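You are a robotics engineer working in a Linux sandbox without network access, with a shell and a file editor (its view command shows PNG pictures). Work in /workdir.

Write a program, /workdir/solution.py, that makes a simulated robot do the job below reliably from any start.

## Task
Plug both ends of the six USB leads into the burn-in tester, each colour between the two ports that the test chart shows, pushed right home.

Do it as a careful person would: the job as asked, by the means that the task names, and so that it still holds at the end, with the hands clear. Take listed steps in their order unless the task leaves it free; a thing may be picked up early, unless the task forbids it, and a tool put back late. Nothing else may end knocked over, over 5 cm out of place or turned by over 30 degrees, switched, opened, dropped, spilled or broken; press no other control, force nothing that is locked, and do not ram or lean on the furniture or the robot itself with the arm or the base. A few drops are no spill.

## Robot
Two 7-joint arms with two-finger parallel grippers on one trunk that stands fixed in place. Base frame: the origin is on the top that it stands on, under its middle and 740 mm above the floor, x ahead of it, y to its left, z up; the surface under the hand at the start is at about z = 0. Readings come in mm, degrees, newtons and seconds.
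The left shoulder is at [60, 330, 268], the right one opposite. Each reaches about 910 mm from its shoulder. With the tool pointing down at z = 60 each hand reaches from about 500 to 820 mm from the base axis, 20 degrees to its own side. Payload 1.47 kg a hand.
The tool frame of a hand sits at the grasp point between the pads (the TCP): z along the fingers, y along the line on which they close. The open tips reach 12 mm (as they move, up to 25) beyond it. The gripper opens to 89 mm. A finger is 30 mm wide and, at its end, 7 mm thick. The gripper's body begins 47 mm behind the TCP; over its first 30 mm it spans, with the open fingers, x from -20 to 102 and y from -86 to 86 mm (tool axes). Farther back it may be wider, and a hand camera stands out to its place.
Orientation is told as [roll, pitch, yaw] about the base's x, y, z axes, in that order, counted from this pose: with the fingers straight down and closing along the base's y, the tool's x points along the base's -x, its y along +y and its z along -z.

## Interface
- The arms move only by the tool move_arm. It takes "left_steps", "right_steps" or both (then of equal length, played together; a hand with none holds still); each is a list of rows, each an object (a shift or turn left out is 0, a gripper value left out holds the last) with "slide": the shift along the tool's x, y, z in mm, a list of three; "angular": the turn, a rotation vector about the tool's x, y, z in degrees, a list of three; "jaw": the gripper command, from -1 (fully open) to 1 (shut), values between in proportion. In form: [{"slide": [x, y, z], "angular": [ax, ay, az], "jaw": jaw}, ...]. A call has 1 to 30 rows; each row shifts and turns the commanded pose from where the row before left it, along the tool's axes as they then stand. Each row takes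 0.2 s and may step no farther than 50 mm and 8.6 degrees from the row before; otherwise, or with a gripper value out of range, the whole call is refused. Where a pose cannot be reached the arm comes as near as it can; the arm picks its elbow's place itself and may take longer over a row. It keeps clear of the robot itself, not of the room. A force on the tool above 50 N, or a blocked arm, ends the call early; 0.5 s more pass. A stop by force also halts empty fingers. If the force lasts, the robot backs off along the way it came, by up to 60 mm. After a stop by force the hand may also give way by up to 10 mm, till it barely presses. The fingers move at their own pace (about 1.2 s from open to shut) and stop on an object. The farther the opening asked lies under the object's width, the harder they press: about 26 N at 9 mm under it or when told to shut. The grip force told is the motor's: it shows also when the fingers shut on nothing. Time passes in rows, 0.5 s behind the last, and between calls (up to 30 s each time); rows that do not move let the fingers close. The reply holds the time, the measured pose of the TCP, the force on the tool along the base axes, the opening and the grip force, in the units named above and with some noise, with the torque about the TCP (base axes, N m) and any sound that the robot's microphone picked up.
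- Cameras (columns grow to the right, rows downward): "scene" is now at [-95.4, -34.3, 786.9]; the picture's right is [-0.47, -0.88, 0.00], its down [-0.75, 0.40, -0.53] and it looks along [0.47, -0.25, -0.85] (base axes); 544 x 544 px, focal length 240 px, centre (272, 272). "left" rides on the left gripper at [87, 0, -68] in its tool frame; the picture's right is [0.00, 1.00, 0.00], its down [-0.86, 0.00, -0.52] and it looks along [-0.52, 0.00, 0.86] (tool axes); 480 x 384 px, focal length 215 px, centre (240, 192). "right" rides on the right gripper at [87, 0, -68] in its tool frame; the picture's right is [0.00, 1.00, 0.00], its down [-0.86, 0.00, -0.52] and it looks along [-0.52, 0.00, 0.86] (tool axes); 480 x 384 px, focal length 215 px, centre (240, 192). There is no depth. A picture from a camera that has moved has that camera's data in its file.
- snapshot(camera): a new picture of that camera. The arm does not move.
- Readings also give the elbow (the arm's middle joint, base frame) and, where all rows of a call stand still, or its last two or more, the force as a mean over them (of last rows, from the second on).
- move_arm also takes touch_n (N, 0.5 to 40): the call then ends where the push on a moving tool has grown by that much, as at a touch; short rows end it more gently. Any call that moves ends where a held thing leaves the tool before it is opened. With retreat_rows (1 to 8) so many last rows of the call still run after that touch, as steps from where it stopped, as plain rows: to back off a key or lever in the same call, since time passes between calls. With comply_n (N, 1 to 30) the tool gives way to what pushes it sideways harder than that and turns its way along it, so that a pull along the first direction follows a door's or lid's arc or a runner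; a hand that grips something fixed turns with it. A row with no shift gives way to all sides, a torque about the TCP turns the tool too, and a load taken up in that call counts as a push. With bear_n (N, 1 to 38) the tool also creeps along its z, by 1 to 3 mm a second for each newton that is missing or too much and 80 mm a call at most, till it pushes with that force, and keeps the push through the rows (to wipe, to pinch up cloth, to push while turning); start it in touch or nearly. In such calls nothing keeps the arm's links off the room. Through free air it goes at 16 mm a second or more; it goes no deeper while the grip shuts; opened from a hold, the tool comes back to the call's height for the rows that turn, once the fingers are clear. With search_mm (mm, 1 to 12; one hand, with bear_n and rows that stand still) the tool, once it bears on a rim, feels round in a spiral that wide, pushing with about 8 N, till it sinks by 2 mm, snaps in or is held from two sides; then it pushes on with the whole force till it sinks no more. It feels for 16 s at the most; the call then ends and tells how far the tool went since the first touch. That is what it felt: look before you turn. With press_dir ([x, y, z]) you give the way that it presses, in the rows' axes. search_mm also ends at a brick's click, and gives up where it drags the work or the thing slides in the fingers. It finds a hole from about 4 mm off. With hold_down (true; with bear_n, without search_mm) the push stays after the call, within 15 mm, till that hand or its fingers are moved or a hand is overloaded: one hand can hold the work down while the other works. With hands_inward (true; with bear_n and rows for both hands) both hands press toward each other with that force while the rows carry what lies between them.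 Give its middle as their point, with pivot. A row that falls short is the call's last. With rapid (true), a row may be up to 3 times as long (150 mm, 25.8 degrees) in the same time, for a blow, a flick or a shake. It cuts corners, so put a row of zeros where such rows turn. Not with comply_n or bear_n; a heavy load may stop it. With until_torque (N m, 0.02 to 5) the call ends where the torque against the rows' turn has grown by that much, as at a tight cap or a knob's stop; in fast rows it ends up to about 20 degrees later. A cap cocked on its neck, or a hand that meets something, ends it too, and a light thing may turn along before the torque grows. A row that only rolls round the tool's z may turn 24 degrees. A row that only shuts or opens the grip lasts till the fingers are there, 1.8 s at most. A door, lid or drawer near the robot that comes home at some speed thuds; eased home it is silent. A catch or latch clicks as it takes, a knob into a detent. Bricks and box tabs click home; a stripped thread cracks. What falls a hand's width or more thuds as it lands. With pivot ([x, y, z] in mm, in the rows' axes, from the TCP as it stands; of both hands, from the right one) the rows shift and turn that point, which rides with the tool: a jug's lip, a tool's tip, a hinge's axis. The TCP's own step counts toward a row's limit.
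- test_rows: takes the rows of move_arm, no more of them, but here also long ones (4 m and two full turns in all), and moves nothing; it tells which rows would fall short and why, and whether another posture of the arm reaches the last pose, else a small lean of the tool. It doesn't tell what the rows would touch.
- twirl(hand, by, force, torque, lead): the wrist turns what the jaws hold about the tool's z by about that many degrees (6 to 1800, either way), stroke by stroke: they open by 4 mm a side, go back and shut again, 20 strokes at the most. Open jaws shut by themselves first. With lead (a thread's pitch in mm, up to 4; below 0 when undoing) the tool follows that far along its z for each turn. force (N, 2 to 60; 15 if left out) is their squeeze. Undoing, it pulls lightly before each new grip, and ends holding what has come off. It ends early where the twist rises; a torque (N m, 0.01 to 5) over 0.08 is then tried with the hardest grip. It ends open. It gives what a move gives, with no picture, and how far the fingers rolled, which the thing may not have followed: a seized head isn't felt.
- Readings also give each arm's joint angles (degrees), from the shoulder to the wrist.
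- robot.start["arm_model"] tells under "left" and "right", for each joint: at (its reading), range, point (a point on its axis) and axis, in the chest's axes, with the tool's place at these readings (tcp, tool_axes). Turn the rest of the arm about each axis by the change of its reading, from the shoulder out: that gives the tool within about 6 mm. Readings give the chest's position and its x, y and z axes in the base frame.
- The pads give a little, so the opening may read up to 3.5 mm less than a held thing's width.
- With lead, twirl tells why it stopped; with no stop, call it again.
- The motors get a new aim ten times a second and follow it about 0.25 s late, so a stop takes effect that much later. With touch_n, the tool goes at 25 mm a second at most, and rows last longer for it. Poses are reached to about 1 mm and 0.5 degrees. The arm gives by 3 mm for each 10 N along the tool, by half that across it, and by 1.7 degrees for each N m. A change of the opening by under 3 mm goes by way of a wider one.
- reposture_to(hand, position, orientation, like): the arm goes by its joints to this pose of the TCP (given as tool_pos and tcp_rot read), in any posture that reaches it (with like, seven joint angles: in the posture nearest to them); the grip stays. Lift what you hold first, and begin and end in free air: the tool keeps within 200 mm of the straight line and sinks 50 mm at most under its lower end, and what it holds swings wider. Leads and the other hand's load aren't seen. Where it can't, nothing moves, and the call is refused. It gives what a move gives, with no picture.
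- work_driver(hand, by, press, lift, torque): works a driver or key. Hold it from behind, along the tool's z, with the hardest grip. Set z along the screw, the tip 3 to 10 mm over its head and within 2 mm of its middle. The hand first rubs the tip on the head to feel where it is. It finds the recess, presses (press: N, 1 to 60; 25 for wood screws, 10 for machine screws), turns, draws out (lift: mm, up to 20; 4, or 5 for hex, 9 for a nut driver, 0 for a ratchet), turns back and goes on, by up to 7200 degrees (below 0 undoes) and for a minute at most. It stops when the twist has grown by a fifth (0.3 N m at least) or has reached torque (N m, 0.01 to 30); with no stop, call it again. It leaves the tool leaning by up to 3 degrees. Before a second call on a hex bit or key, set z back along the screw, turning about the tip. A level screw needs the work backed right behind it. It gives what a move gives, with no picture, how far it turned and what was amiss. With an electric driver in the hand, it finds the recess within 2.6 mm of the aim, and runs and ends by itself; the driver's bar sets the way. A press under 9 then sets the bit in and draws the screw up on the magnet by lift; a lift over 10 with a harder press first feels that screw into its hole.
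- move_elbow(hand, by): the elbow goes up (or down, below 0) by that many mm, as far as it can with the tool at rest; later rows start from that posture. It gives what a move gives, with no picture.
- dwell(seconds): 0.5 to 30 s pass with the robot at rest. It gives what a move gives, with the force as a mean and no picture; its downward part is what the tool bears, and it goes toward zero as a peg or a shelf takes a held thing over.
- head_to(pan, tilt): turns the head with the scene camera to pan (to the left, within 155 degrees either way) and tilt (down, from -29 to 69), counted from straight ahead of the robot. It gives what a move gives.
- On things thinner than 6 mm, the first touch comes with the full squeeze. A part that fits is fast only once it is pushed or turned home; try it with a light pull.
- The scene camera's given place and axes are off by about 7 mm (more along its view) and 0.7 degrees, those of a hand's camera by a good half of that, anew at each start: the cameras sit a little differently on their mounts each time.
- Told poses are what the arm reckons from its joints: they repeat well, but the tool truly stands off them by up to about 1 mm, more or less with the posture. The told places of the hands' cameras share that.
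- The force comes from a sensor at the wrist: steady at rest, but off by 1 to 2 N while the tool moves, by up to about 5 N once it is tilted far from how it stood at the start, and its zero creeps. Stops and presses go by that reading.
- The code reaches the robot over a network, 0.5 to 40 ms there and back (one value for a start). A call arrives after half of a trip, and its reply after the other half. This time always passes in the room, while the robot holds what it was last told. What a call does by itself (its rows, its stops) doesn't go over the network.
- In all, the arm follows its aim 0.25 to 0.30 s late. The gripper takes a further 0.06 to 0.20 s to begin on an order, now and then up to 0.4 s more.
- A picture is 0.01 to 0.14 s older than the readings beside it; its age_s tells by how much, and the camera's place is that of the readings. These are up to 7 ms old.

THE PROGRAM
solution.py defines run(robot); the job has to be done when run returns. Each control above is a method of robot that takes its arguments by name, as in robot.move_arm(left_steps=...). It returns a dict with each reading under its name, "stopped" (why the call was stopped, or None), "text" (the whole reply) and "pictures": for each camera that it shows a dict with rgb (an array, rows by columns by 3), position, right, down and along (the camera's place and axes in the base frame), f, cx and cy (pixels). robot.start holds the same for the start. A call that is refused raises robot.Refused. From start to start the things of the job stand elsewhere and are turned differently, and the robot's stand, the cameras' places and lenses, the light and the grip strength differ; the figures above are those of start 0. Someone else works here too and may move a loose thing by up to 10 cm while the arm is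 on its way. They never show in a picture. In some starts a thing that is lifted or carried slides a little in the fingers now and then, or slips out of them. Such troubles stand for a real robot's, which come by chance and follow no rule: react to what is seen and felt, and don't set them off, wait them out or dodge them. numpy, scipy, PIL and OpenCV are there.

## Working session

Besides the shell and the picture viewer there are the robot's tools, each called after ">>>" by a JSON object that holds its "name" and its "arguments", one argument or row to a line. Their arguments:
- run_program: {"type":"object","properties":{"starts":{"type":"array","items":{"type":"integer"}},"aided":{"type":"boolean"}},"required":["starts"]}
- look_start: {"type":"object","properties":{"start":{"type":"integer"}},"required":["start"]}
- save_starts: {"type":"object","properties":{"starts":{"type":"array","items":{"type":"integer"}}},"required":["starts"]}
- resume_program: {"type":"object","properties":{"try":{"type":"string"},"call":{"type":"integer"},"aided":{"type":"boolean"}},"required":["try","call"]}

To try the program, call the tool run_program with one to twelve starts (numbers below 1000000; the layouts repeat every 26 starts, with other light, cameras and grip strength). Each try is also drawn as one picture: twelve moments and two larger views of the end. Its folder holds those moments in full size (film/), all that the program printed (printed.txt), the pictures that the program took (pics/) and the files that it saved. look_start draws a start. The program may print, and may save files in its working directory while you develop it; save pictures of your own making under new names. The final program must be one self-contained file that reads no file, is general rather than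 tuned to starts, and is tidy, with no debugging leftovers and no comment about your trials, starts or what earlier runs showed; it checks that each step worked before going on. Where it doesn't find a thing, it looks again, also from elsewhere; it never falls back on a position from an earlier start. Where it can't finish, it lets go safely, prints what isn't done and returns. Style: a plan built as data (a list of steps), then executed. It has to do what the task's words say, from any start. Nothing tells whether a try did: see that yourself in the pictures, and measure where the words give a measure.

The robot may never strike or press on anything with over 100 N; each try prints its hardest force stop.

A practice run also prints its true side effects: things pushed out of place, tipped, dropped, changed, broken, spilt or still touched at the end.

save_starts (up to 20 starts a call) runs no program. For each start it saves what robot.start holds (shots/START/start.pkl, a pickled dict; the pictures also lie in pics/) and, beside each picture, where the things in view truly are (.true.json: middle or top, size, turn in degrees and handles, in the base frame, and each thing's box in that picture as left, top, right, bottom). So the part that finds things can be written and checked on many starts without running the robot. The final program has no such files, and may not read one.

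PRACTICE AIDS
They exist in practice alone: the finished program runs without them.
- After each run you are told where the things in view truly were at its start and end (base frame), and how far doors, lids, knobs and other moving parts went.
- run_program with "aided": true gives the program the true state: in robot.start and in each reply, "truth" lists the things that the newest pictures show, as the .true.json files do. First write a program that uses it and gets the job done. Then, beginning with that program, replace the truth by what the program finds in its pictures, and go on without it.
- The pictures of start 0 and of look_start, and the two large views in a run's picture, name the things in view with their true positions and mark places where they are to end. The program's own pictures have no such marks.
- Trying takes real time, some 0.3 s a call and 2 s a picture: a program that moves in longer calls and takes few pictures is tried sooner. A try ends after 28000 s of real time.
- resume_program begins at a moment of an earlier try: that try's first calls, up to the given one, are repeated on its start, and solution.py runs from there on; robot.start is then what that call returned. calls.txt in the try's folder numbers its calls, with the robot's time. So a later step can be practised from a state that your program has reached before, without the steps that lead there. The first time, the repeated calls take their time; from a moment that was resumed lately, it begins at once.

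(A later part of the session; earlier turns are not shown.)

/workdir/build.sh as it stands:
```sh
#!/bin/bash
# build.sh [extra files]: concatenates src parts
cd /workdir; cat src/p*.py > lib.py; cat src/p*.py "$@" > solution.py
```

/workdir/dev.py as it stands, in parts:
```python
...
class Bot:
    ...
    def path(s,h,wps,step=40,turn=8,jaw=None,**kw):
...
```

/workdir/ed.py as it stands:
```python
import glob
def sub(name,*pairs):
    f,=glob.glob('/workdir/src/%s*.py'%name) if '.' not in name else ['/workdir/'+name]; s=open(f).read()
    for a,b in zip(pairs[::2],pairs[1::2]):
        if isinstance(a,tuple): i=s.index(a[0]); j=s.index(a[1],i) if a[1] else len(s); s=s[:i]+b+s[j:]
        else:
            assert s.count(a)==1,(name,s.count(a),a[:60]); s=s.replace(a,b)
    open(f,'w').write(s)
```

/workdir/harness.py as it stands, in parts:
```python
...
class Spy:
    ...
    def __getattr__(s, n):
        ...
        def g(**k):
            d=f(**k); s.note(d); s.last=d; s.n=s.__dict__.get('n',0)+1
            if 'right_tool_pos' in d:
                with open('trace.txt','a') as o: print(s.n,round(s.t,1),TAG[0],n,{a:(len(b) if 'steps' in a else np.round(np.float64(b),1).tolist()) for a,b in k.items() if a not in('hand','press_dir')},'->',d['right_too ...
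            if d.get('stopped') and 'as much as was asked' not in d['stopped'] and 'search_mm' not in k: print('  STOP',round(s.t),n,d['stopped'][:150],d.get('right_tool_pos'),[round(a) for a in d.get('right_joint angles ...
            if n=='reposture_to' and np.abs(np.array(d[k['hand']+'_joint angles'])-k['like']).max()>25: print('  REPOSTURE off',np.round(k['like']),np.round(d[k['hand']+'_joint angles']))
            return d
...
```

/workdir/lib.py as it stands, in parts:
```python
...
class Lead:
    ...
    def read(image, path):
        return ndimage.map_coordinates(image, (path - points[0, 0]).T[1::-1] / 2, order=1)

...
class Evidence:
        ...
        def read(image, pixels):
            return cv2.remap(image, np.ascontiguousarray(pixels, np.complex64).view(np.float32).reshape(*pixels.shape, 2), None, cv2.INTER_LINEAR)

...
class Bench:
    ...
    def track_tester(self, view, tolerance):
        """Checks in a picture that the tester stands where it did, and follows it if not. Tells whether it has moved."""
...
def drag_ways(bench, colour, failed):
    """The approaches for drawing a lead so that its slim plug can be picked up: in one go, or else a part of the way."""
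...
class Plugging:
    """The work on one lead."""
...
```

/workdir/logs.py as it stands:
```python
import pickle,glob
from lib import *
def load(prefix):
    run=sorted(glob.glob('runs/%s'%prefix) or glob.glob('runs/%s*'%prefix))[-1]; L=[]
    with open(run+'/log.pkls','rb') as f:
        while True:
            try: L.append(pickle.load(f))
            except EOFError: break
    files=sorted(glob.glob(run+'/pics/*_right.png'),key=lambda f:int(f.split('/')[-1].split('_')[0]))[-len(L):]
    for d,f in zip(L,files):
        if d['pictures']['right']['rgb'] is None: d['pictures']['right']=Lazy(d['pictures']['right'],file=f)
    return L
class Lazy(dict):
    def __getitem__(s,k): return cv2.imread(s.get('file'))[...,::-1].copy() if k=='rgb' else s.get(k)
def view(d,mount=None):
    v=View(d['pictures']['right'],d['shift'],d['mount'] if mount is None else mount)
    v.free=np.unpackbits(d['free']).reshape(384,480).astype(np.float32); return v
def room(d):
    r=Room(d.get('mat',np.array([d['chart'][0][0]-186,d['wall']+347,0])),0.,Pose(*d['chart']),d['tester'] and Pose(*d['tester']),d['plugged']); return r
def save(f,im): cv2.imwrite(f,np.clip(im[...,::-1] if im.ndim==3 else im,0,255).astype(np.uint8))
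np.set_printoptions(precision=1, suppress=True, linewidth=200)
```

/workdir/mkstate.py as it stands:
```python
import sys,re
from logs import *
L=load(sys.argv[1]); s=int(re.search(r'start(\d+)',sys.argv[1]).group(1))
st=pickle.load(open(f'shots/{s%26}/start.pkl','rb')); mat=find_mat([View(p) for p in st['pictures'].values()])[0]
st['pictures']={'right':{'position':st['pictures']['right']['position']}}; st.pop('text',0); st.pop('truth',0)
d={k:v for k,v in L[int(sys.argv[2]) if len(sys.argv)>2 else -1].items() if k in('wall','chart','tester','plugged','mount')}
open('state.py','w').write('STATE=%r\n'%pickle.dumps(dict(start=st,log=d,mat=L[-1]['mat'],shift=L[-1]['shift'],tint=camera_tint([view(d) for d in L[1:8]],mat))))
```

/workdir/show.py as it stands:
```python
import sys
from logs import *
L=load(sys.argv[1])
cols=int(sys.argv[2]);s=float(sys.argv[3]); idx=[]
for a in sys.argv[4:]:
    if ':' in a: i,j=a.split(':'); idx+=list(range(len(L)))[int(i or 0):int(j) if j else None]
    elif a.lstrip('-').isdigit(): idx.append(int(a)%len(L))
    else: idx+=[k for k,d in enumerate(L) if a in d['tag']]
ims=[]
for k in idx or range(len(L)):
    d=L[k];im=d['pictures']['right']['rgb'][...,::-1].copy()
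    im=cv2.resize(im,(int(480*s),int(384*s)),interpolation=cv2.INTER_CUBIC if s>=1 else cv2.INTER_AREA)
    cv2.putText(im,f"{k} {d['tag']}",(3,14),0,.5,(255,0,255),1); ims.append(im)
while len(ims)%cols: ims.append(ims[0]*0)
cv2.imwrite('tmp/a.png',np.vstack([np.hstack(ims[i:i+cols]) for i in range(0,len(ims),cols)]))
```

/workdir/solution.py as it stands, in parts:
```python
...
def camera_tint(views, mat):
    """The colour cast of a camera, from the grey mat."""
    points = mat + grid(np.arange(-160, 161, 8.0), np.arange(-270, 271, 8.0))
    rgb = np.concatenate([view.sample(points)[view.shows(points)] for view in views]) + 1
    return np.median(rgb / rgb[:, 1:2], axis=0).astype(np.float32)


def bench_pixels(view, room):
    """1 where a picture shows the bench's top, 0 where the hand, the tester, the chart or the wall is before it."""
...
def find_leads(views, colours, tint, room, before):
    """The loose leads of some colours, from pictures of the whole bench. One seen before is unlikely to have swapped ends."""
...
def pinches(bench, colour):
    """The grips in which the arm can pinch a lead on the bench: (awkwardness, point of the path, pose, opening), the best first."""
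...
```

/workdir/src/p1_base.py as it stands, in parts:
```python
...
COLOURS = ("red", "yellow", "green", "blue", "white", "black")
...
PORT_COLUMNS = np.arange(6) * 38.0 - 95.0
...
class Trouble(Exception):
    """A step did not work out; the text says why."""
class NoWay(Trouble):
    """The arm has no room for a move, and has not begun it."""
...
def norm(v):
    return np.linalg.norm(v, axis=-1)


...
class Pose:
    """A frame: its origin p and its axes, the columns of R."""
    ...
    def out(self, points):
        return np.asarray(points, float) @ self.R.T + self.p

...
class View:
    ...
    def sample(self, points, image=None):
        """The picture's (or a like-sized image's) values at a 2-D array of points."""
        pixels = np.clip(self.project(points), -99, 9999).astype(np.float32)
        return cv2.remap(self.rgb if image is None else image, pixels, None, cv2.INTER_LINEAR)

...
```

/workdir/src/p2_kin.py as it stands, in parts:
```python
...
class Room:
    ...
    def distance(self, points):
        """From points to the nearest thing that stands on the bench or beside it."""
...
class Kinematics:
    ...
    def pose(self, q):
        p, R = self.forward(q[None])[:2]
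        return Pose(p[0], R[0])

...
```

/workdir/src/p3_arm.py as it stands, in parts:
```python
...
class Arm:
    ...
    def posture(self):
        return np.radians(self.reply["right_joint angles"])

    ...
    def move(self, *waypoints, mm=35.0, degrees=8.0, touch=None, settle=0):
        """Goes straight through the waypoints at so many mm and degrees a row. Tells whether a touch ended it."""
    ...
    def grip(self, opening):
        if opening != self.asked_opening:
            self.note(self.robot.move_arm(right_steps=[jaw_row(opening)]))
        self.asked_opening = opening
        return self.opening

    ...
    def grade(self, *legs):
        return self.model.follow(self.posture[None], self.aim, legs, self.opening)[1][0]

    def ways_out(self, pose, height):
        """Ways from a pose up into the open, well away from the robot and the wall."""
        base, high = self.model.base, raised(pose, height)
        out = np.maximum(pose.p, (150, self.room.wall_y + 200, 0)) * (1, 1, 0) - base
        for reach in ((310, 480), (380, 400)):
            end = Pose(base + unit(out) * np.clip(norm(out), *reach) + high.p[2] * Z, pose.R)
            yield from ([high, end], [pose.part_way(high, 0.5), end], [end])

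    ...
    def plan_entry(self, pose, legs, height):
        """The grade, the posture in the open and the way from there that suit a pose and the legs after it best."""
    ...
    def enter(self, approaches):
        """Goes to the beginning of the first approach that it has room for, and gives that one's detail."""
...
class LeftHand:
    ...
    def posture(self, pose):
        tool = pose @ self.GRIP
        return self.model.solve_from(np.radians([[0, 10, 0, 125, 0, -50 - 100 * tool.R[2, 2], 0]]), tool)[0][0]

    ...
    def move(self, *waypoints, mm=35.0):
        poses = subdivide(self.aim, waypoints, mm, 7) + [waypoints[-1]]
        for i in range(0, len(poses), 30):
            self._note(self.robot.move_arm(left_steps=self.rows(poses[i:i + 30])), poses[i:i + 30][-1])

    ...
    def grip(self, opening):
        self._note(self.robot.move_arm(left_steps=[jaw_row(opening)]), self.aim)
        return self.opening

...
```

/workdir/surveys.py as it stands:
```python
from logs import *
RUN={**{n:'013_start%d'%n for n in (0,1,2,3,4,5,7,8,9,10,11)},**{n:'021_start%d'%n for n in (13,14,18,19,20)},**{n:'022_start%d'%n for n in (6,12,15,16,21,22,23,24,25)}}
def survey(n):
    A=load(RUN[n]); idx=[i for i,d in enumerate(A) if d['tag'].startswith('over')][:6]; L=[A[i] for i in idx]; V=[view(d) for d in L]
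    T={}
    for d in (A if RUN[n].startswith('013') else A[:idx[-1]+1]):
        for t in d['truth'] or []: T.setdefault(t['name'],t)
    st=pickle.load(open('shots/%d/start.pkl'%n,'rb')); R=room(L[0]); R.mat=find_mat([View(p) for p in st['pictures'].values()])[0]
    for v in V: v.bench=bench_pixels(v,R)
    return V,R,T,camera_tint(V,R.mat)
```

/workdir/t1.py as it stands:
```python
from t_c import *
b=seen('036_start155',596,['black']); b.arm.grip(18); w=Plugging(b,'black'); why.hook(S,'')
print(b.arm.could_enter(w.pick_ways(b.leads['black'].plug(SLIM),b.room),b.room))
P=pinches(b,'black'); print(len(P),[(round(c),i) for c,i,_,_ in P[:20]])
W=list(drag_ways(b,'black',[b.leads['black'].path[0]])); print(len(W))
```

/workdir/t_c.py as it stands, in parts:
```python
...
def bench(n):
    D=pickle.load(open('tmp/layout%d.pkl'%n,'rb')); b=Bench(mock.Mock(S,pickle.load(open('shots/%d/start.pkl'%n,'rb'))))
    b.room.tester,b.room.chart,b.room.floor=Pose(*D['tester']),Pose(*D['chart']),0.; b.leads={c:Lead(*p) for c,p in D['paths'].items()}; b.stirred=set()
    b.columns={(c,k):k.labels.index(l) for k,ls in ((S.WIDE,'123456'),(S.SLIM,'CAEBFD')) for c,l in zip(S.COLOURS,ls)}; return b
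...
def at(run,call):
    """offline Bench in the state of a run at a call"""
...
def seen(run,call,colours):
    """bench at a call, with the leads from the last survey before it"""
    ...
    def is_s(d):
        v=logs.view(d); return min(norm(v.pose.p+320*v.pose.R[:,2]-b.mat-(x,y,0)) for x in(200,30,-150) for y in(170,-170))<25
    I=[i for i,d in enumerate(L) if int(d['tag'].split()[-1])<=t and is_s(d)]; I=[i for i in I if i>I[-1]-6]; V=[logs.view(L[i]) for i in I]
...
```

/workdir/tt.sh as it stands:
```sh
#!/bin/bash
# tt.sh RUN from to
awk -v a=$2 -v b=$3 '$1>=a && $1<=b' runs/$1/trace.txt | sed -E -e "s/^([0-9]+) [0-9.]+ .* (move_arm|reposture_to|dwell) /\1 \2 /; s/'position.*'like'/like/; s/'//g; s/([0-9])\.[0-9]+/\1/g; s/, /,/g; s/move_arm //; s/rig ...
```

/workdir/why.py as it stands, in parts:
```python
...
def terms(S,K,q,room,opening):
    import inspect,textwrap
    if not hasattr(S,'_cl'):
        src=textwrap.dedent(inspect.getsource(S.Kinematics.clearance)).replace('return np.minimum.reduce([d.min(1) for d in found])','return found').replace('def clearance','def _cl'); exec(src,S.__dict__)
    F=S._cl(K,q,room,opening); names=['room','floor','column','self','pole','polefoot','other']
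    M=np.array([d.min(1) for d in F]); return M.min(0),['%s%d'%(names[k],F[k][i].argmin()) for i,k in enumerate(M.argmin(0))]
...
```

```bash
cd /workdir; sed -n 60,203p src/p1_base.py | grep -v '^\s*$' | sed -n '/^class View/,$p'; grep -n -A8 'def sight' src/*.py; python - <<'E'
from logs import *
L=load('036_start155'); print([(i,d['tag'][:3]+d['tag'][11:22]) for i,d in enumerate(L) if 'get the' in d['tag'] or 'find the l' in d['tag'] or 'black' in d['tag']])
E
```

```text
class View:
    """A picture with the pose of its camera (x right, y down, z along the sight)."""
    def __init__(self, picture, shift=np.zeros(3), mount=np.zeros(6)):
        self.rgb = np.asarray(picture["rgb"], np.float32)
        self.f, self.centre = picture["f"], np.array([picture["cx"], picture["cy"]]) - 0.5
        axes = np.column_stack([picture["right"], picture["down"], picture["along"]])
        self.told = Pose(picture["position"] + shift, Rotation.from_matrix(axes).as_matrix())
        self.pose = self.told.nudged(mount)
        self.free = np.ones(self.rgb.shape[:2], np.float32)    # 0 where the hand hides the scene
    def project(self, points):
        local = self.pose.into(points)
        return self.centre + self.f * local[..., :2] / np.maximum(local[..., 2:], 1.0)
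    def ray(self, pixels):
        flat = (np.asarray(pixels, float) - self.centre) / self.f
        return unit(np.concatenate([flat, np.ones_like(flat[..., :1])], -1) @ self.pose.R.T)
    def at_height(self, pixels, z):
        ray = self.ray(pixels)
        return self.pose.p + ray * (z - self.pose.p[2]) / np.minimum(ray[..., 2:], -1e-3)
    def sample(self, points, image=None):
        """The picture's (or a like-sized image's) values at a 2-D array of points."""
        pixels = np.clip(self.project(points), -99, 9999).astype(np.float32)
        return cv2.remap(self.rgb if image is None else image, pixels, None, cv2.INTER_LINEAR)
    def shows(self, points):
        return self.sample(points, self.free) > 0.99
def grid(xs, ys, z=0.0):
    """Points laid out as an image: columns along xs, rows along ys."""
    x, y = np.meshgrid(xs, ys)
    return np.dstack([x, y, np.full_like(x, z, dtype=float)])
src/p1_base.py:161:def sight(target, distance, facing, slant, aside=0.0):
src/p1_base.py-162-    """A tool pose whose camera sees a target clear of the fingers, slanting from the vertical toward `facing`."""
src/p1_base.py-163-    axes = hand_axes(facing, slant + 15)
src/p1_base.py-164-    return Pose(target - distance * hand_axes(facing, slant)[:, 2] + axes @ (aside * Y - CAMERA_PLACE), axes)
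src/p1_base.py-165-
src/p1_base.py-166-
src/p1_base.py-167-class View:
src/p1_base.py-168-    """A picture with the pose of its camera (x right, y down, z along the sight)."""
src/p1_base.py-169-
[(8, 'finads 67'), (9, 'finads 69'), (10, 'finads 74'), (11, 'finads 85'), (12, 'finads 90'), (13, 'finads 92'), (28, 'whi get the te'), (29, 'whi get the te'), (30, 'whi get the te'), (31, 'whi get the te'), (32, 'whi get the te'), (33, 'whi get the te'), (50, 'bluget the tes'), (51, 'bluget the tes'), (52, 'bluget the tes'), (53, 'bluget the tes'), (54, 'bluget the tes'), (55, 'bluget the tes'), (78, 'bla get the te'), (79, 'bla get the te'), (80, 'bla get the te'), (81, 'bla get the te'), (82, 'bla get the te'), (83, 'bla get the te'), (84, 'bla measure th'), (85, 'bla measure th'), (86, 'bla measure th'), (87, 'bla get the te'), (88, 'bla get the te'), (89, 'bla get the te'), (90, 'bla get the te'), (91, 'bla get the te'), (92, 'bla get the te'), (93, 'bla measure th'), (94, 'bla measure th'), (95, 'bla measure th'), (96, 'bla get the te'), (97, 'bla get the te'), (98, 'bla get the te'), (99, 'bla get the te'), (100, 'bla get the te'), (101, 'bla get the te'), (102, 'bla measure th'), (103, 'bla measure th'), (104, 'bla measure th'), (105, 'bla get the te'), (106, 'bla get the te'), (107, 'bla get the te'), (108, 'bla get the te'), (109, 'bla get the te'), (110, 'bla get the te'), (111, 'bla measure th'), (112, 'bla measure th'), (113, 'bla measure th'), (114, 'bla get the te'), (115, 'bla get the te'), (116, 'bla get the te'), (117, 'bla get the te'), (118, 'bla get the te'), (119, 'bla get the te'), (120, 'bla measure th'), (121, 'bla measure th'), (122, 'bla measure th'), (123, 'bla get the te'), (124, 'bla get the te'), (125, 'bla get the te'), (126, 'bla get the te'), (127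, 'bla get the te'), (128, 'bla get the te'), (129, 'bla measure th'), (130, 'bla measure th'), (131, 'bla measure th'), (132, 'bla get the te'), (133, 'bla get the te'), (134, 'bla get the te'), (135, 'bla get the te'), (136, 'bla get the te'), (137, 'bla get the te'), (138, 'bla measure th'), (139, 'bla measure th'), (140, 'bla measure th'), (141, 'bla get the te'), (142, 'bla get the te'), (143, 'bla get the te'), (144, 'bla get the te'), (145, 'bla get the te'), (146, 'bla get the te'), (147, 'bla measure th'), (148, 'bla measure th'), (149, 'bla measure th'), (150, 'bla get the te'), (151, 'bla get the te'), (152, 'bla get the te'), (153, 'bla get the te'), (154, 'bla get the te'), (155, 'bla get the te'), (156, 'bla measure th'), (157, 'bla measure th'), (158, 'bla measure th')]
```

```bash
cd /workdir; export OMP_NUM_THREADS=1 OPENBLAS_NUM_THREADS=1; python - <<'E'
from ed import sub
sub('t_c.py',"v.pose.p+320*v.pose.R[:,2]-b.mat-(x,y,0)) for x in(200,30,-150) for y in(170,-170))<25","(v.pose.p+320*v.pose.R@(0,-.276,.961)-b.mat-(x,y,0))*(1,.4,1)) for x in(200,30,-150) for y in(170,-170))<32")
E
python t1.py | cut -c1-300; python show.py 036_start155 3 1.0 81 82 83
```

```text
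views [78, 79, 80, 81, 82, 83] mat [ 280.3 -345.7    0. ] T [ 294.3 -347.8   50.5] -71.10218818681027
black [[78.0, -461.0], [145.0, -470.0], [211.0, -483.0], [276.0, -499.0], [343.0, -509.0]] 18

  CANNOT 2 [ 294. -348.]
     2 self4 leg1 [ 91 -463 57 ] q[-16 -25 -44 168 149 -34 159 ] | 0 J5 leg1 [ 191 -463 247 ] q[-17 -29 -18 139 171 -68 160 ]
     0 self19 leg1 [ 148 -463 178 ] q[-12 -35 -28 153 162 -60 -16 ] | -3 self0 leg1 [ 91 -463 27 ] q[ 7 -29 -62 173 127 -33 6 ]
False
188 [(27, 8), (27, 8), (28, 11), (29, 11), (35, 14), (44, 17), (52, 1), (68, 17), (70, 8), (72, 20), (74, 20), (77, 14), (78, 11), (79, 23), (80, 1), (80, 17), (81, 1), (81, 1), (82, 1), (82, 1)]
138
```

View /workdir/tmp/a.png

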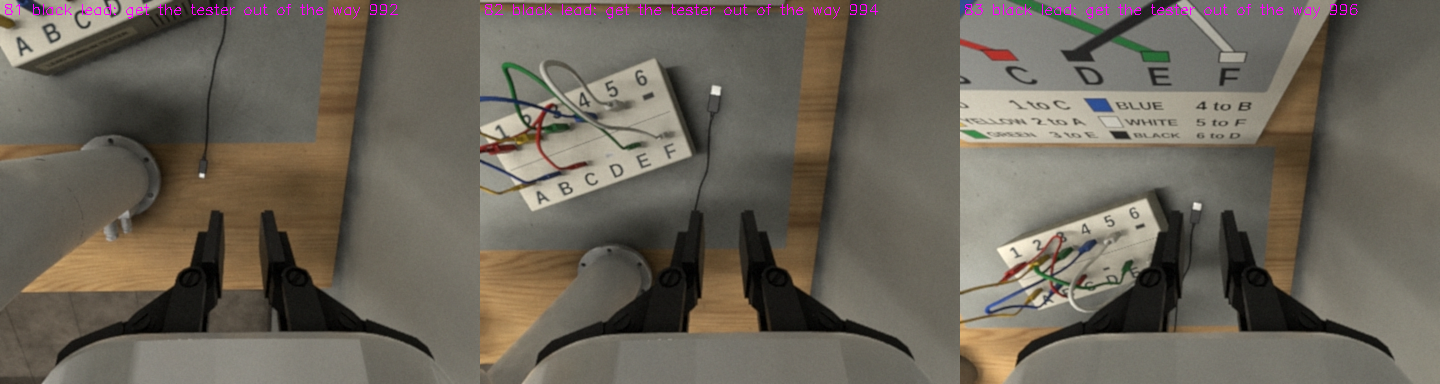

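```bash
cd /workdir; export OMP_NUM_THREADS=1 OPENBLAS_NUM_THREADS=1; cat > t1.py <<'E'
from t_c import *
b=seen('036_start155',596,['black']); b.arm.grip(18); w=Plugging(b,'black')
W=list(drag_ways(b,'black',[b.leads['black'].path[0]])); print(len(W), b.arm.aim.p, np.degrees(b.arm.posture).round())
for x in W[:40:4]: print(x.detail[0].p,x.detail[0].R[:,2],x.detail[1],round(b.arm.plan_entry(x.pose,x.legs,x.height)[0]),why.why(S,b.arm,x.pose,x.legs))
E
python t1.py | cut -c1-260; ./tt.sh 036_start155 590 600
```

```text
views [78, 79, 80, 81, 82, 83] mat [ 280.3 -345.7    0. ] T [ 294.3 -347.8   50.5] -71.10218818681027
black [[78.0, -461.0], [145.0, -470.0], [211.0, -483.0], [276.0, -499.0], [343.0, -509.0]] 18
138 [ 414.7 -519.8  236.8] [-100.  -46.   56.  138.   52.   69.  -69.]
[ 109.3 -466.2   25.7] [ 0.  0. -1.] [  80. -100.    0.] 7 9 J4 leg1 [ 109 -466 26 ] q[ 6 -17 -60 168 144 -25 -10 ] | 4 self0 leg1 [ 109 -466 26 ] q[ 17 -29 -66 172 126 -33 12 ]
[ 109.3 -466.2   25.7] [ 0.  0. -1.] [ 80. -80.   0.] -1 -3 J7 leg1 [ 189 -546 26 ] q[ 66 -21 -113 147 141 -31 174 ] | -23 self0 leg1 [ 109 -466 26 ] q[ 27 -53 -76 176 107 -54 -149 ]
[ 133.  -468.8   25.7] [ 0.  0. -1.] [ 100. -100.    0.] 9 12 J4 leg1 [ 133 -469 49 ] q[ 7 -20 -55 165 148 -31 -11 ] | 2 self0 leg1 [ 133 -469 26 ] q[ 32 -37 -73 171 117 -40 25 ]
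[ 106.6 -465.8   29.6] [-0.4  0.1 -0.9] [  80. -100.    0.] 0 8 J5 leg0 [ 107 -466 100 ] q[-77 0 35 152 163 -50 -19 ] | 8 room16 leg1 [ 187 -566 120 ] q[-49 17 4 125 162 -60 -25 ]
[  79.2 -461.3   29.6] [-0.4  0.1 -0.9] [  80. -100.    0.] -12 5 J7 leg1 [ 79 -461 30 ] q[-35 12 -9 156 159 -34 166 ] | 2 room16 leg1 [ 159 -561 120 ] q[-33 14 -17 129 166 -58 149 ]
[ 156.9 -468.    27.1] [-0.  -0.1 -1. ] [ 100. -100.    0.] 6 6 J4 leg1 [ 157 -468 27 ] q[ 30 -19 -58 171 127 -27 26 ] | -2 J5 leg1 [ 257 -568 117 ] q[-49 4 4 132 173 -41 -37 ]
[  79.2 -461.3   29.6] [-0.4  0.1 -0.9] [ 80. -80.   0.] -12 5 J7 leg1 [ 79 -461 30 ] q[-35 12 -9 156 159 -34 166 ] | 1 J5 leg1 [ 159 -541 30 ] q[-29 26 -19 132 170 -43 150 ]
[  84.5 -462.2   29.6] [ 0.4 -0.1 -0.9] [  60. -100.    0.] -1 -4 self5 leg0 [ 85 -462 100 ] q[-47 -46 -59 166 161 -42 -73 ] | -7 self0 leg1 [ 85 -462 30 ] q[-28 -59 -78 174 123 -39 -37 ]
[ 121.2 -467.6   25.7] [ 0.  0. -1.] [  40. -100.    0.] -1 4 J7 leg1 [ 121 -468 72 ] q[ -2 -27 -47 165 147 -39 167 ] | -1 miss leg1 [ 161 -568 116 ] q[ 11 -7 -74 139 170 -43 131 ]
[ 109.3 -466.2   25.7] [ 0.  0. -1.] [ 80. -60.   0.] -1 -3 J7 leg1 [ 189 -526 26 ] q[ 66 -17 -111 149 145 -29 174 ] | -5 self0 leg1 [ 109 -466 26 ] q[ 20 -34 -68 173 120 -37 -162 ]
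590 {R6} -> [64,-514,233] [0,15,179] q [-106,-62,-2,160,13,85,-108] F [-1,0,-0] w 21   
592 {R8} -> [244,-515,233] [0,15,-180] q [-95,-62,29,157,40,81,-86] F [0,-0,-0] w 21   
594 {R6} -> [414,-515,233] [0,15,-180] q [-100,-46,56,138,52,69,-69] F [0,0,-0] w 21   
596 {R1} -> [414,-515,233] [0,15,180] q [-100,-46,56,138,52,69,-69] F [-0,0,-0] w 17   
597 {R1} -> [414,-515,233] [0,15,180] q [-100,-46,56,138,52,69,-69] F [-0,0,0] w 24   
598 {R4} -> [406,-516,292] [0,15,180] q [-99,-47,49,132,47,78,-67] F [-0,0,-0] w 24   
599 {L1} -> [406,-516,292] [0,15,-180] q [-99,-47,49,132,47,78,-67] F [-0,0,-0] w 24 L [471,430,509] [0,1,-1] 24 [-14,-44,3,160,6,-26,-93]   
600 {R2} -> [406,-493,292] [0,15,179] q [-96,-50,47,134,48,79,-65] F [0,0,0] w 24   
```

```bash
cd /workdir; export OMP_NUM_THREADS=1 OPENBLAS_NUM_THREADS=1; cat > t1.py <<'E'
from t_c import *
import time
b=seen('036_start155',596,['black']); a=b.arm; a.grip(18); w=Plugging(b,'black'); a.move(Pose((414.5,-515.5,233.5),a.aim.R))
W=list(drag_ways(b,'black',[b.leads['black'].path[0]]))
print(a.grade(([a.aim],b.room)),why.terms(S,a.model,a.posture[None],b.room,18),[round(a.grade((x,b.room))) for x in a.ways_out(a.aim,280)])
t=time.time()
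try: r=a.enter(W); print(r[0].p,r[1],time.time()-t)
except NoWay as e: print(e)
E
python t1.py | cut -c1-260; grep -n "^59[4-8] " runs/036_start155/trace.txt | cut -c1-90;  grep -c refused runs/036_start155/notes.txt
```

```text
views [78, 79, 80, 81, 82, 83] mat [ 280.3 -345.7    0. ] T [ 294.3 -347.8   50.5] -71.10218818681027
black [[78.0, -461.0], [145.0, -470.0], [211.0, -483.0], [276.0, -499.0], [343.0, -509.0]] 18
29.999998766660067 (array([84.5]), ['self0']) [30, 30, 30, 30, 30, 30]
[ 109.3 -466.2   25.7] [  80. -100.    0.] 0.3590719699859619
511:594 996.0 black lead: get the tester out of the way move_arm {'right_steps': 6} -> [41
512:596 999.8 black lead: bring the slim plug within reach move_arm {'right_steps': 1} -> 
513:597 1002.4 black lead: draw the right hand off move_arm {'right_steps': 1} -> [414.8, 
514:598 1003.8 black lead: draw the right hand off move_arm {'right_steps': 4} -> [406.3, 
5
```

```bash
cd /workdir; export OMP_NUM_THREADS=1 OPENBLAS_NUM_THREADS=1; cat > t1.py <<'E'
from t_c import *
import logs
b=at('036_start155',596); L=logs.load('036_start155'); tint=camera_tint([logs.view(d,L[-1]['mount']) for d in L[1:7]],b.mat); before={}
for i in (8,28,50,78,87):
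    V=[logs.view(d) for d in L[i:i+6]]; b.room.tester=Pose(*L[i+6]['tester'])
    for v in V: v.bench=bench_pixels(v,b.room)
    before=find_leads(V,['black'],tint,b.room,before); print(i,before['black'].path[::17,:2].round().tolist())
b.leads=before; b.arm.grip(18); print(len(pinches(b,'black')),len(list(drag_ways(b,'black',[b.leads['black'].path[0]]))))
E
python t1.py | cut -c1-260; grep -n refused runs/036_start155/notes.txt | cut -c1-50; diff <(sed -n '/^def drag_ways/,/^def drag(/p' runs/036_start155/solution.py 2>/dev/null) <(sed -n '/^def drag_ways/,/^def drag(/p' solution.py) | head; ls runs/036_start155; sed -n 594,600p runs/036_start155/calls.txt | cut -c1-150
```

```text
8 [[496.0, 55.0], [444.0, 18.0], [421.0, -31.0], [355.0, -31.0], [290.0, -33.0]]
28 [[496.0, 55.0], [445.0, 17.0], [422.0, -31.0], [357.0, -31.0], [292.0, -35.0]]
50 [[495.0, 55.0], [445.0, 18.0], [423.0, -31.0], [358.0, -31.0], [294.0, -35.0]]
78 [[494.0, 54.0], [445.0, 17.0], [422.0, -31.0], [356.0, -31.0], [292.0, -35.0]]
87 [[496.0, 55.0], [445.0, 17.0], [423.0, -31.0], [358.0, -31.0], [294.0, -35.0]]
0 0
10:refused it found no way there; nothing moved [ 
11:refused it found no way there; nothing moved [ 
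12:refused it found no way there; nothing moved [ 
35:refused it found no way there; nothing moved [-
36:refused it found no way there; nothing moved [-
calls.txt
film
film.png
log.pkls
notes.txt
pics
printed.txt
solution.py
trace.txt
594 996.0 s move_arm
595 996.0 s snapshot
596 999.8 s move_arm
597 1002.4 s move_arm
598 1003.8 s move_arm
599 1004.5 s move_arm
600 1005.6 s move_arm
```

```bash
cd /workdir; export OMP_NUM_THREADS=1 OPENBLAS_NUM_THREADS=1; cat > t1.py <<'E'
from t_c import *
import logs
b=at('036_start155',596); L=logs.load('036_start155'); tint=camera_tint([logs.view(d,L[-1]['mount']) for d in L[1:7]],b.mat); before={}
lt=S.lead_trails; fe=S.fit_ends
def t(like,filled,seen,points):
    r=lt(like,filled,seen,points); print([(round(m,2),p[[0,-1],:2].round().tolist()) for m,p in r]); logs.save('tmp/a.png',cv2.resize(np.hstack([like*255+30*~seen,filled*255]).astype(np.float32)[::-1],None,fx=1.6,fy=1.6)); return r
def f(e,p): r=fe(e,p); print('  fit',p[0],round(r[1],2)); return r
S.lead_trails=t; S.fit_ends=f
for i in (78,):
    V=[logs.view(d) for d in L[i:i+6]]; b.room.tester=Pose(*L[i+6]['tester'])
    for v in V: v.bench=bench_pixels(v,b.room)
    before=find_leads(V,['black'],tint,b.room,before); print(i,before['black'].path[::17,:2].round().tolist())
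E
python t1.py | sed 's/np.float64//g' | cut -c1-460; cat t_leads.py
```

```text
[((0.62), [[488.0, 49.0], [292.0, -35.0]]), ((0.62), [[292.0, -35.0], [488.0, 49.0]]), ((0.6), [[78.0, -461.0], [342.0, -511.0]]), ((0.2), [[74.0, -459.0], [294.0, -499.0]]), ((-0.0), [[506.0, 49.0], [348.0, -35.0]]), ((-0.07), [[166.0, -9.0], [412.0, -35.0]])]
  fit [488.   49.3   4. ] 0.72
  fit [292.  -34.7   4. ] 0.68
  fit [  78.  -460.7    4. ] 0.74
  fit [ 342.  -510.7    4. ] 0.55
  fit [  74.  -458.7    4. ] 0.51
  fit [ 294.  -498.7    4. ] 0.4
78 [[494.0, 54.0], [445.0, 17.0], [422.0, -31.0], [356.0, -31.0], [292.0, -35.0]]
from surveys import *
import sys,time
from multiprocessing import Pool
COL={'red':(255,0,0),'yellow':(255,255,0),'green':(0,255,0),'blue':(0,128,255),'white':(255,255,255),'black':(255,0,255)}
def show(V,leads,mat,R):
    pts=grid(np.arange(mat[0]+300,mat[0]-340,-1.6),np.arange(mat[1]+380,mat[1]-380,-1.6),4).transpose(1,0,2)
    W=[(v.sample(pts,v.bench)>0.99)*(300/norm(pts-v.pose.p))**6 for v in V]
    im=(sum(w[...,None]*v.sample(pts) for v,w in zip(V,W))/(sum(W)[...,None]+1e-3)).astype(np.uint8).copy()
    P=lambda p:np.int32(np.c_[(mat[1]+380-p[:,1])/1.6,(mat[0]+300-p[:,0])/1.6])
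    for c,l in leads.items():
        for q in P(l.path[::5]): cv2.circle(im,q.tolist(),1,COL[c])
        for k in END: cv2.circle(im,P(l.path[END[k]][None])[0].tolist(),13 if k is WIDE else 8,COL[c])
    return im
def job(n):
    V,R,T,tint=survey(n); t=time.time(); leads=find_leads(V,COLOURS,tint,R); out=[]
    for c in COLOURS:
        for k in (WIDE,SLIM):
            g=T.get(f'{c} {k.name} plug')
            out.append('--' if c not in leads else '?' if not g else '%d/%d'%(norm(leads[c].path[END[k]]+toward(g['yaw']+(90 if k is WIDE else -90))*k.shell[0]/2-g['centre']),wrap(heading(leads[c].plug(k).R[:,0])-g['yaw']-(90 if k is WIDE else -90))))
    out=['%s%s:%s'%(COLOURS[i//2],'WS'[i%2],o) for i,o in enumerate(out) if o=='--' or o!='?' and (int(o.split('/')[0])>3 or abs(int(o.split('/')[1]))>7)]+['|']+['%s<%s'%(a,b) for a in leads for b in leads if a!=b and leads[a].lies_under(leads[b])]+['|']+['%s %d'%(c,l.gap_to(R.tester)) for c,l in leads.items() if l.gap_to(R.tester)<10]
    out+=['%s %.2f+%.2f'%(c[:3],d[0],d[0]-d[1]) for c,d in DEBUG.items() if d[0]-d[1]<.3 or d[0]<2.6]
    im=show(V,leads,R.mat,R); cv2.putText(im,str(n),(3,20),0,.7,(0,255,255),2)
    pickle.dump(dict(truth=T,mat=R.mat,tester=(R.tester.p,R.tester.R),chart=(R.chart.p,R.chart.R),paths={c:(l.path,l.shown) for c,l in leads.items()}),open('tmp/layout%d.pkl'%n,'wb'))
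    return '%d %.1f '%(n,time.time()-t)+' '.join(out),im
if __name__=='__main__':
    ims=[]
    for o,im in Pool(2).imap(job,[int(a) for a in sys.argv[1:]] or sorted(RUN)): print(o); ims.append(im)
    C=5 if len(ims)>8 else 2
    while len(ims)%C: ims.append(ims[0]*0)
    save('tmp/a.png',np.vstack([np.hstack([cv2.resize(i,(400,337) if C==5 else (713,600)) for i in ims[i:i+C]]) for i in range(0,len(ims),C)]))
```

View /workdir/tmp/a.png

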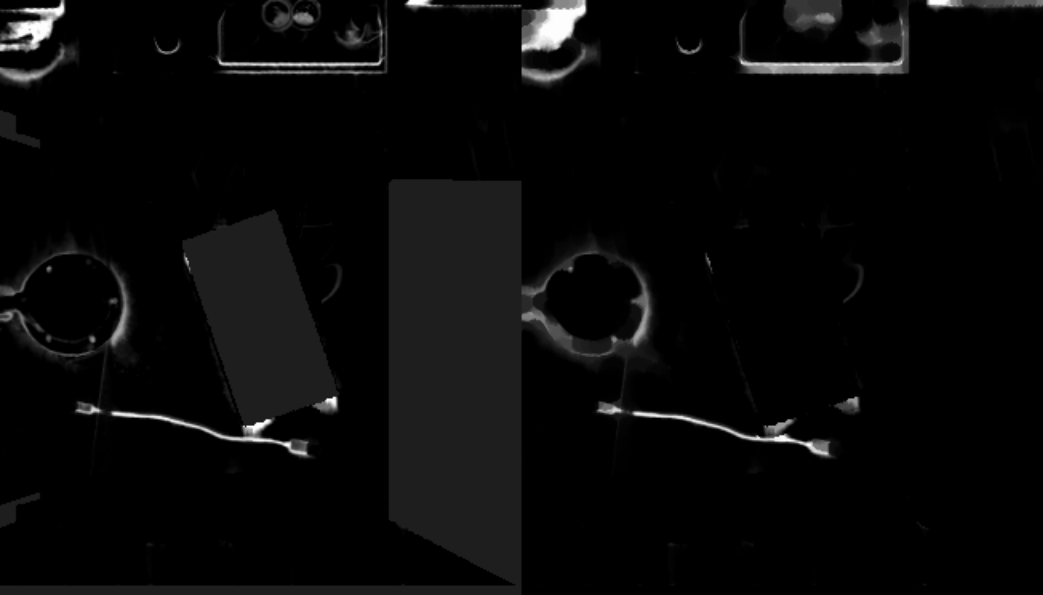

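```bash
cd /workdir; export OMP_NUM_THREADS=1 OPENBLAS_NUM_THREADS=1; cat > e1.py <<'E'
from ed import sub
sub('p6a',"def find_leads(views, colours, tint, room, before):","def find_leads(views, colours, tint, room, before, decoys):",
'''from pictures of the whole bench. One seen before is unlikely to have swapped ends."""''','''from pictures of the whole bench.

    One seen before is unlikely to have swapped ends. `decoys` holds for each colour some discs that only look like it.
    """''',
"    total, leads = sum(weights), {}\n","    total, furnished, leads = sum(weights), replace(room, tester=None).distance(points) < 5, {}\n",
"""        like = filled = np.float32(sum(weight * item.view.sample(points, item.like) for item, weight in zip(evidence, weights)) / (total + 1e-3))
""","""        like = sum(weight * item.view.sample(points, item.like) for item, weight in zip(evidence, weights)) / (total + 1e-3)
        doubtful = np.any([furnished] + [norm(points - centre) < radius for centre, radius in decoys[colour]], 0)
        like = filled = np.float32(like * (1 - 0.7 * doubtful))
""",
"""                    kept = colour in before and (path[-1] - path[0]) @ (before[colour].path[-1] - before[colour].path[0]) > 0
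                    found.append((merit + 2 * fit + read(bulk, path[[0, -1]]) @ (-0.5, 0.5) + kept, path))
""","""                    swapped = colour in before and norm(path[::-1] - before[colour].path).mean() < min(150, norm(path - before[colour].path).mean())
                    found.append((merit + 2 * fit + read(bulk, path[[0, -1]]) @ (-0.5, 0.5) - swapped, path))
""")
sub('p7',"        self.stirred = set(COLOURS)    # those that may have moved since\n","""        self.stirred = set(COLOURS)    # those that may have moved since
        self.decoys = {colour: [(self.arm.model.base, 70), (np.zeros(3), 50)] for colour in COLOURS}
""","self.room, self.leads), set()","self.room, self.leads, self.decoys), set()",
"        self.track_tester(min(views, key","""        if len(views) < 3:
            raise NoWay("no room for the camera")
        self.track_tester(min(views, key""",
"""        raise Trouble("the slim plug is not where it was")""","""        self.decoys[colour][2:] = self.decoys[colour][3:][-1:] + [(near, 20)]
        raise Trouble("the slim plug is not where it was")""")
E
python e1.py; python - <<'E'
from ed import sub
sub('p7',"self.decoys[colour][2:] = self.decoys[colour][3:][-1:] + [(near, 20)]","self.decoys[colour].append((near, 20))")
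E
./build.sh harness.py; cat > t_all.py <<'E'
"""every survey of some runs against the truth"""
import logs,sys,glob
from logs import *
from multiprocessing import Pool
def job(run):
    L=load(run); mat=L[-1]['mat']; tint=camera_tint([view(d,L[-1]['mount']) for d in L[1:7]],mat); out=[]
    def k(d):
        v=view(d); D=[norm((v.pose.p+320*v.pose.R@(0,-.276,.961)-mat-(*o,0))*(1,.4,1)) for o in ((200,170),(30,170),(-150,170),(-150,-170),(30,-170),(200,-170))]
        return int(np.argmin(D)) if min(D)<32 else -9
    K=[k(d) for d in L]; n=0; last=None
    for i in range(len(L)-6):
        if K[i:i+6]!=list(range(6)): continue
        T={t['name']:t for d in L[i:i+6] for t in d['truth'] or []}; R=room(L[i+6]); V=[view(d) for d in L[i:i+6]]
        key=[(t['centre']) for a,t in sorted(T.items()) if 'lead' in a]
        if key==last: continue
        last=key
        for v in V: v.bench=bench_pixels(v,R)
        cols=[c for c,u in zip(COLOURS,PORT_COLUMNS) if (u,24.) not in R.plugged]
        F=find_leads(V,cols,tint,R,{},{c:[(np.array([60,-330,0]),70),(np.zeros(3),50)] for c in COLOURS}); n+=len(cols)
        for c in cols:
            if c not in F: out.append('%d:%s--'%(i,c)); continue
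            e=[round(norm(F[c].path[j]-T[c+a]['centre'])) if c+a in T else -1 for a,j in ((' slim plug',0),(' usb lead',34),(' wide plug',-1))]
            if max(e)>16: out.append('%d:%s%s'%(i,c,e))
    return '%s n=%d %s'%(run,n,' '.join(out))
for o in Pool(2).imap(job,[r[5:] for a in sys.argv[1:] for r in sorted(glob.glob('runs/%s*'%a))]): print(o,flush=True)
E
time python t_all.py 036
```

```text
036_start132 n=37 75:yellow[4, 19, 6] 81:yellow[3, 33, 5]
036_start135 n=19 
036_start138 n=15 75:black[4, 17, 5]
036_start144 n=35 39:yellow[40, 40, 8] 58:yellow[248, 72, 7] 58:black[241, 54, 6] 64:yellow[253, 72, 7] 64:black[242, 55, 5] 70:yellow[255, 74, 8] 70:black[242, 55, 6] 87:yellow[249, 75, 8] 105:yellow[5, 38, 7] 131:yellow[4, 24, 8] 161:yellow[6, 19, 9] 161:black[227, 111, 5]
036_start145 n=26 
036_start148 n=25 
036_start149 n=18 
036_start151 n=29 20:black[4, 24, 7]
036_start152 n=21 37:red[4, 27, 6]
036_start153 n=15 
036_start154 n=22 
036_start155 n=23 
real	2m16.836s
user	4m12.469s
sys	0m3.385s
```

```bash
cd /workdir; cat runs/036_start144/printed.txt | cut -c1-130; grep -v '^refused\|^empty\| held \| take ' runs/036_start144/notes.txt | cut -c1-90 | tr -s ' '; python show.py 036_start144 3 1.0 59 60 61
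```

```text
yellow lead: push the slim plug home: the slim plug does not go in 220
green lead: push the wide plug home: the wide plug does not go in 335
black lead: bring the slim plug within reach: the lead is caught 568
black lead: get the tester out of the way: there is no place for the tester 598
yellow lead: take the hanging wide plug: the hanging plug is not to be seen 798
yellow lead: take the hanging wide plug: the hanging plug is not to be seen 809
black lead: get the tester out of the way: there is no place for the tester 850
yellow lead: take the hanging wide plug: the fingers missed the wide plug 935
yellow lead: take the hanging wide plug: the fingers missed the wide plug 956
yellow lead: take the hanging wide plug: the fingers missed the wide plug 977
  STOP 1987 move_arm stopped in row 4 (right hand): the held thing left the tool; the commanded pose is now the measured one [412.
yellow lead: push the wide plug home: the wide plug slipped out 1223
yellow lead: get the tester out of the way: the lead is not to be seen 1296
white lying 0.5 0.22 [ 1.1 -0.1 2. ] t90 [-0. 0. 1.]
white hang 0.37 [-1.4 0.6 -0.7] t1 [-0. -6. 5.] 5
white wide 4.0 12.6 ['snap'] [-0.1 0.8]
white slim 0.6 6.6 ['snap'] [-2.4 -8. ]
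yellow lying 0.68 0.34 [ 0.9 -0.6 1.8] t90 [0. 0. 1.]
yellow hang 0.46 [-1.5 1.5 -0.1] t1 [-0. -8. 1.] 17
yellow wide 4.0 12.9 ['snap'] [-2.8 -3.7]
yellow slim -1.2 13.7 [''] [4.4 2.1]
yellow slim 4.5 13.2 [''] [-0.8 0.5]
yellow slim 5.3 13.8 [''] [-1.5 5.2]
yellow slim 4.6 13.7 [''] [-1.5 -6.3]
green lying 0.64 0.31 [ 0.9 -0.3 1.9] t90 [-0. 0. 1.]
green hang 0.56 [-2.3 0.6 0.1] t2 [ 2. -6. -0.] 5
green wide 0.8 4.9 [''] [1.3 5.2]
green wide 5.1 13.4 [''] [0. 5.3]
green hang 0.54 [-1.4 0.5 -0.9] t9 [-1. -5. -6.] 18
green wide 0.8 13.3 ['snap'] [ 0.2 -4.1]
green slim -1.1 4.8 ['snap'] [-1.7 -7. ]
blue drag 12.7 [ 96. -630. 28.] [ 0. -0.1 -1. ] [40. 60. 0.] -> [ 132. -574. 4.] c
blue drag 12.4 [ 135. -575. 26.] [ 0. 0. -1.] [80. 20. 0.] -> [ 211. -555. 4.] call
blue lying 0.61 0.34 [ 1.6 -0.8 2.1] t90 [-0. 0. 1.]
blue hang 0.53 [-1.8 0.8 -0.4] t1 [-3. -9. 5.] 20
blue wide 0.0 11.7 ['snap'] [ 1.8 -3.8]
blue slim -1.0 5.0 ['snap'] [-0.5 -6.4]
black drag 3.1 [ 401. -430. 26.] [ 0. 0. -1.] [ 40. 120. 0.] -> [ 440. -144. 4.] c
slide [ 20. -102. -0.] [ True False] (20, 4, -15)
 [-0. 1.] [0. 7.] [-27. 32.] 0.0 
 [-0. 1.] [ 1. -2.] [-26. 34.] 0.1 
 [ 2. -2.] [ 6. -2.] [-34. 23.] -0.0 
 [ 2. -2.] [ 0. -1.] [-37. 24.] -0.0 
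slid [-1.8 2. 0.1] 2
red lying 0.65 0.33 [ 1.2 -0.5 2.2] t90 [-0. 0. 1.]
red hang 0.49 [-1. 0.6 -1. ] t10 [-0. -7. -4.] 23
red wide 0.7 13.3 ['snap'] [-2. -1.9]
red slim 0.5 6.9 ['snap'] [-0.2 -0.9]
yellow lying 0.48 0.23 [-0.9 1.6 -1.1] t90 [-0. 1. 0.1]
yellow hang 0.15 [ 3.3 -29.4 47.3] t40 [-34. 42. -85.] 10
yellow hang 0.13 [ 17.6 -28.2 27.3] t40 [-47. 41. -66.] 12
yellow lying 0.58 0.3 [ 0.1 -0.5 1.3] t79 [-0.2 0. 1. ]
yellow hang 0.26 [-1.1 2.6 -1.3] t38 [-12. -9. -8.] 63
yellow hang 0.26 [-1. 5.8 -2.6] t40 [-11. -8. -8.] 78
yellow hang 0.3 [-0.2 4.8 -2.4] t33 [ -8. -9. -12.] 66
slide [ 11. 187. 2.] [False True] (20, 4, -15)
 [-1. 1.] [1. 3.] [-26. 31.] 0.0 
 [-1. 1.] [0. 3.] [-28. 32.] -0.1 
 [-3. 3.] [-1. 7.] [-24. 35.] -0.1 
 [-3. 3.] [ 1. -0.] [-23. 33.] -0.1 
 [-3. 1.] [-5. 8.] [-25. 39.] 0.1 
 [-3. 1.] [ 1. -2.] [-23. 39.] 0.2 
slid [ 1. -1.1 -2.6] 3
black lying 0.63 0.41 [ 0.5 -0. 2.5] t90 [-0. 0. 1.]
black hang 0.63 [-2.3 0.7 0.7] t6 [-1. -2. -2.] 13
black wide 3.5 12.3 ['snap'] [ 0.5 -0.1]
black slim -0.9 5.5 ['snap'] [-0.6 -0.1]
yellow lying 0.47 0.26 [0.5 0.6 0.5] t90 [-0. 1. 0.]
yellow hang 0.38 [-1.1 0.9 0.4] t31 [-9. -5. -7.] 65
yellow wide 3.6 14.2 [''] [-0.5 0.6]
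yellow hang 0.38 [-2.1 0.7 0.3] t22 [ -4. -11. -9.] 78
yellow wide 0.8 12.7 ['snap'] [ 0.9 -1.8]
yellow slim -4.3 3.7 ['snap'] [-1.2 -1.8]
slide [-24. -83. 2.] [False False] (20, 20, -15)
 [-0. 0.] [4. 3.] [-20. 31.] 0.0 
 [-0. 0.] [ 0. -4.] [-21. 33.] -0.0 
 [-0. -1.] [ 1. -1.] [-31. 18.] 0.1 
 [-0. -1.] [-0. 2.] [-31. 18.] -0.0 
slid [-4.7 3.1 -1.2] 1
```

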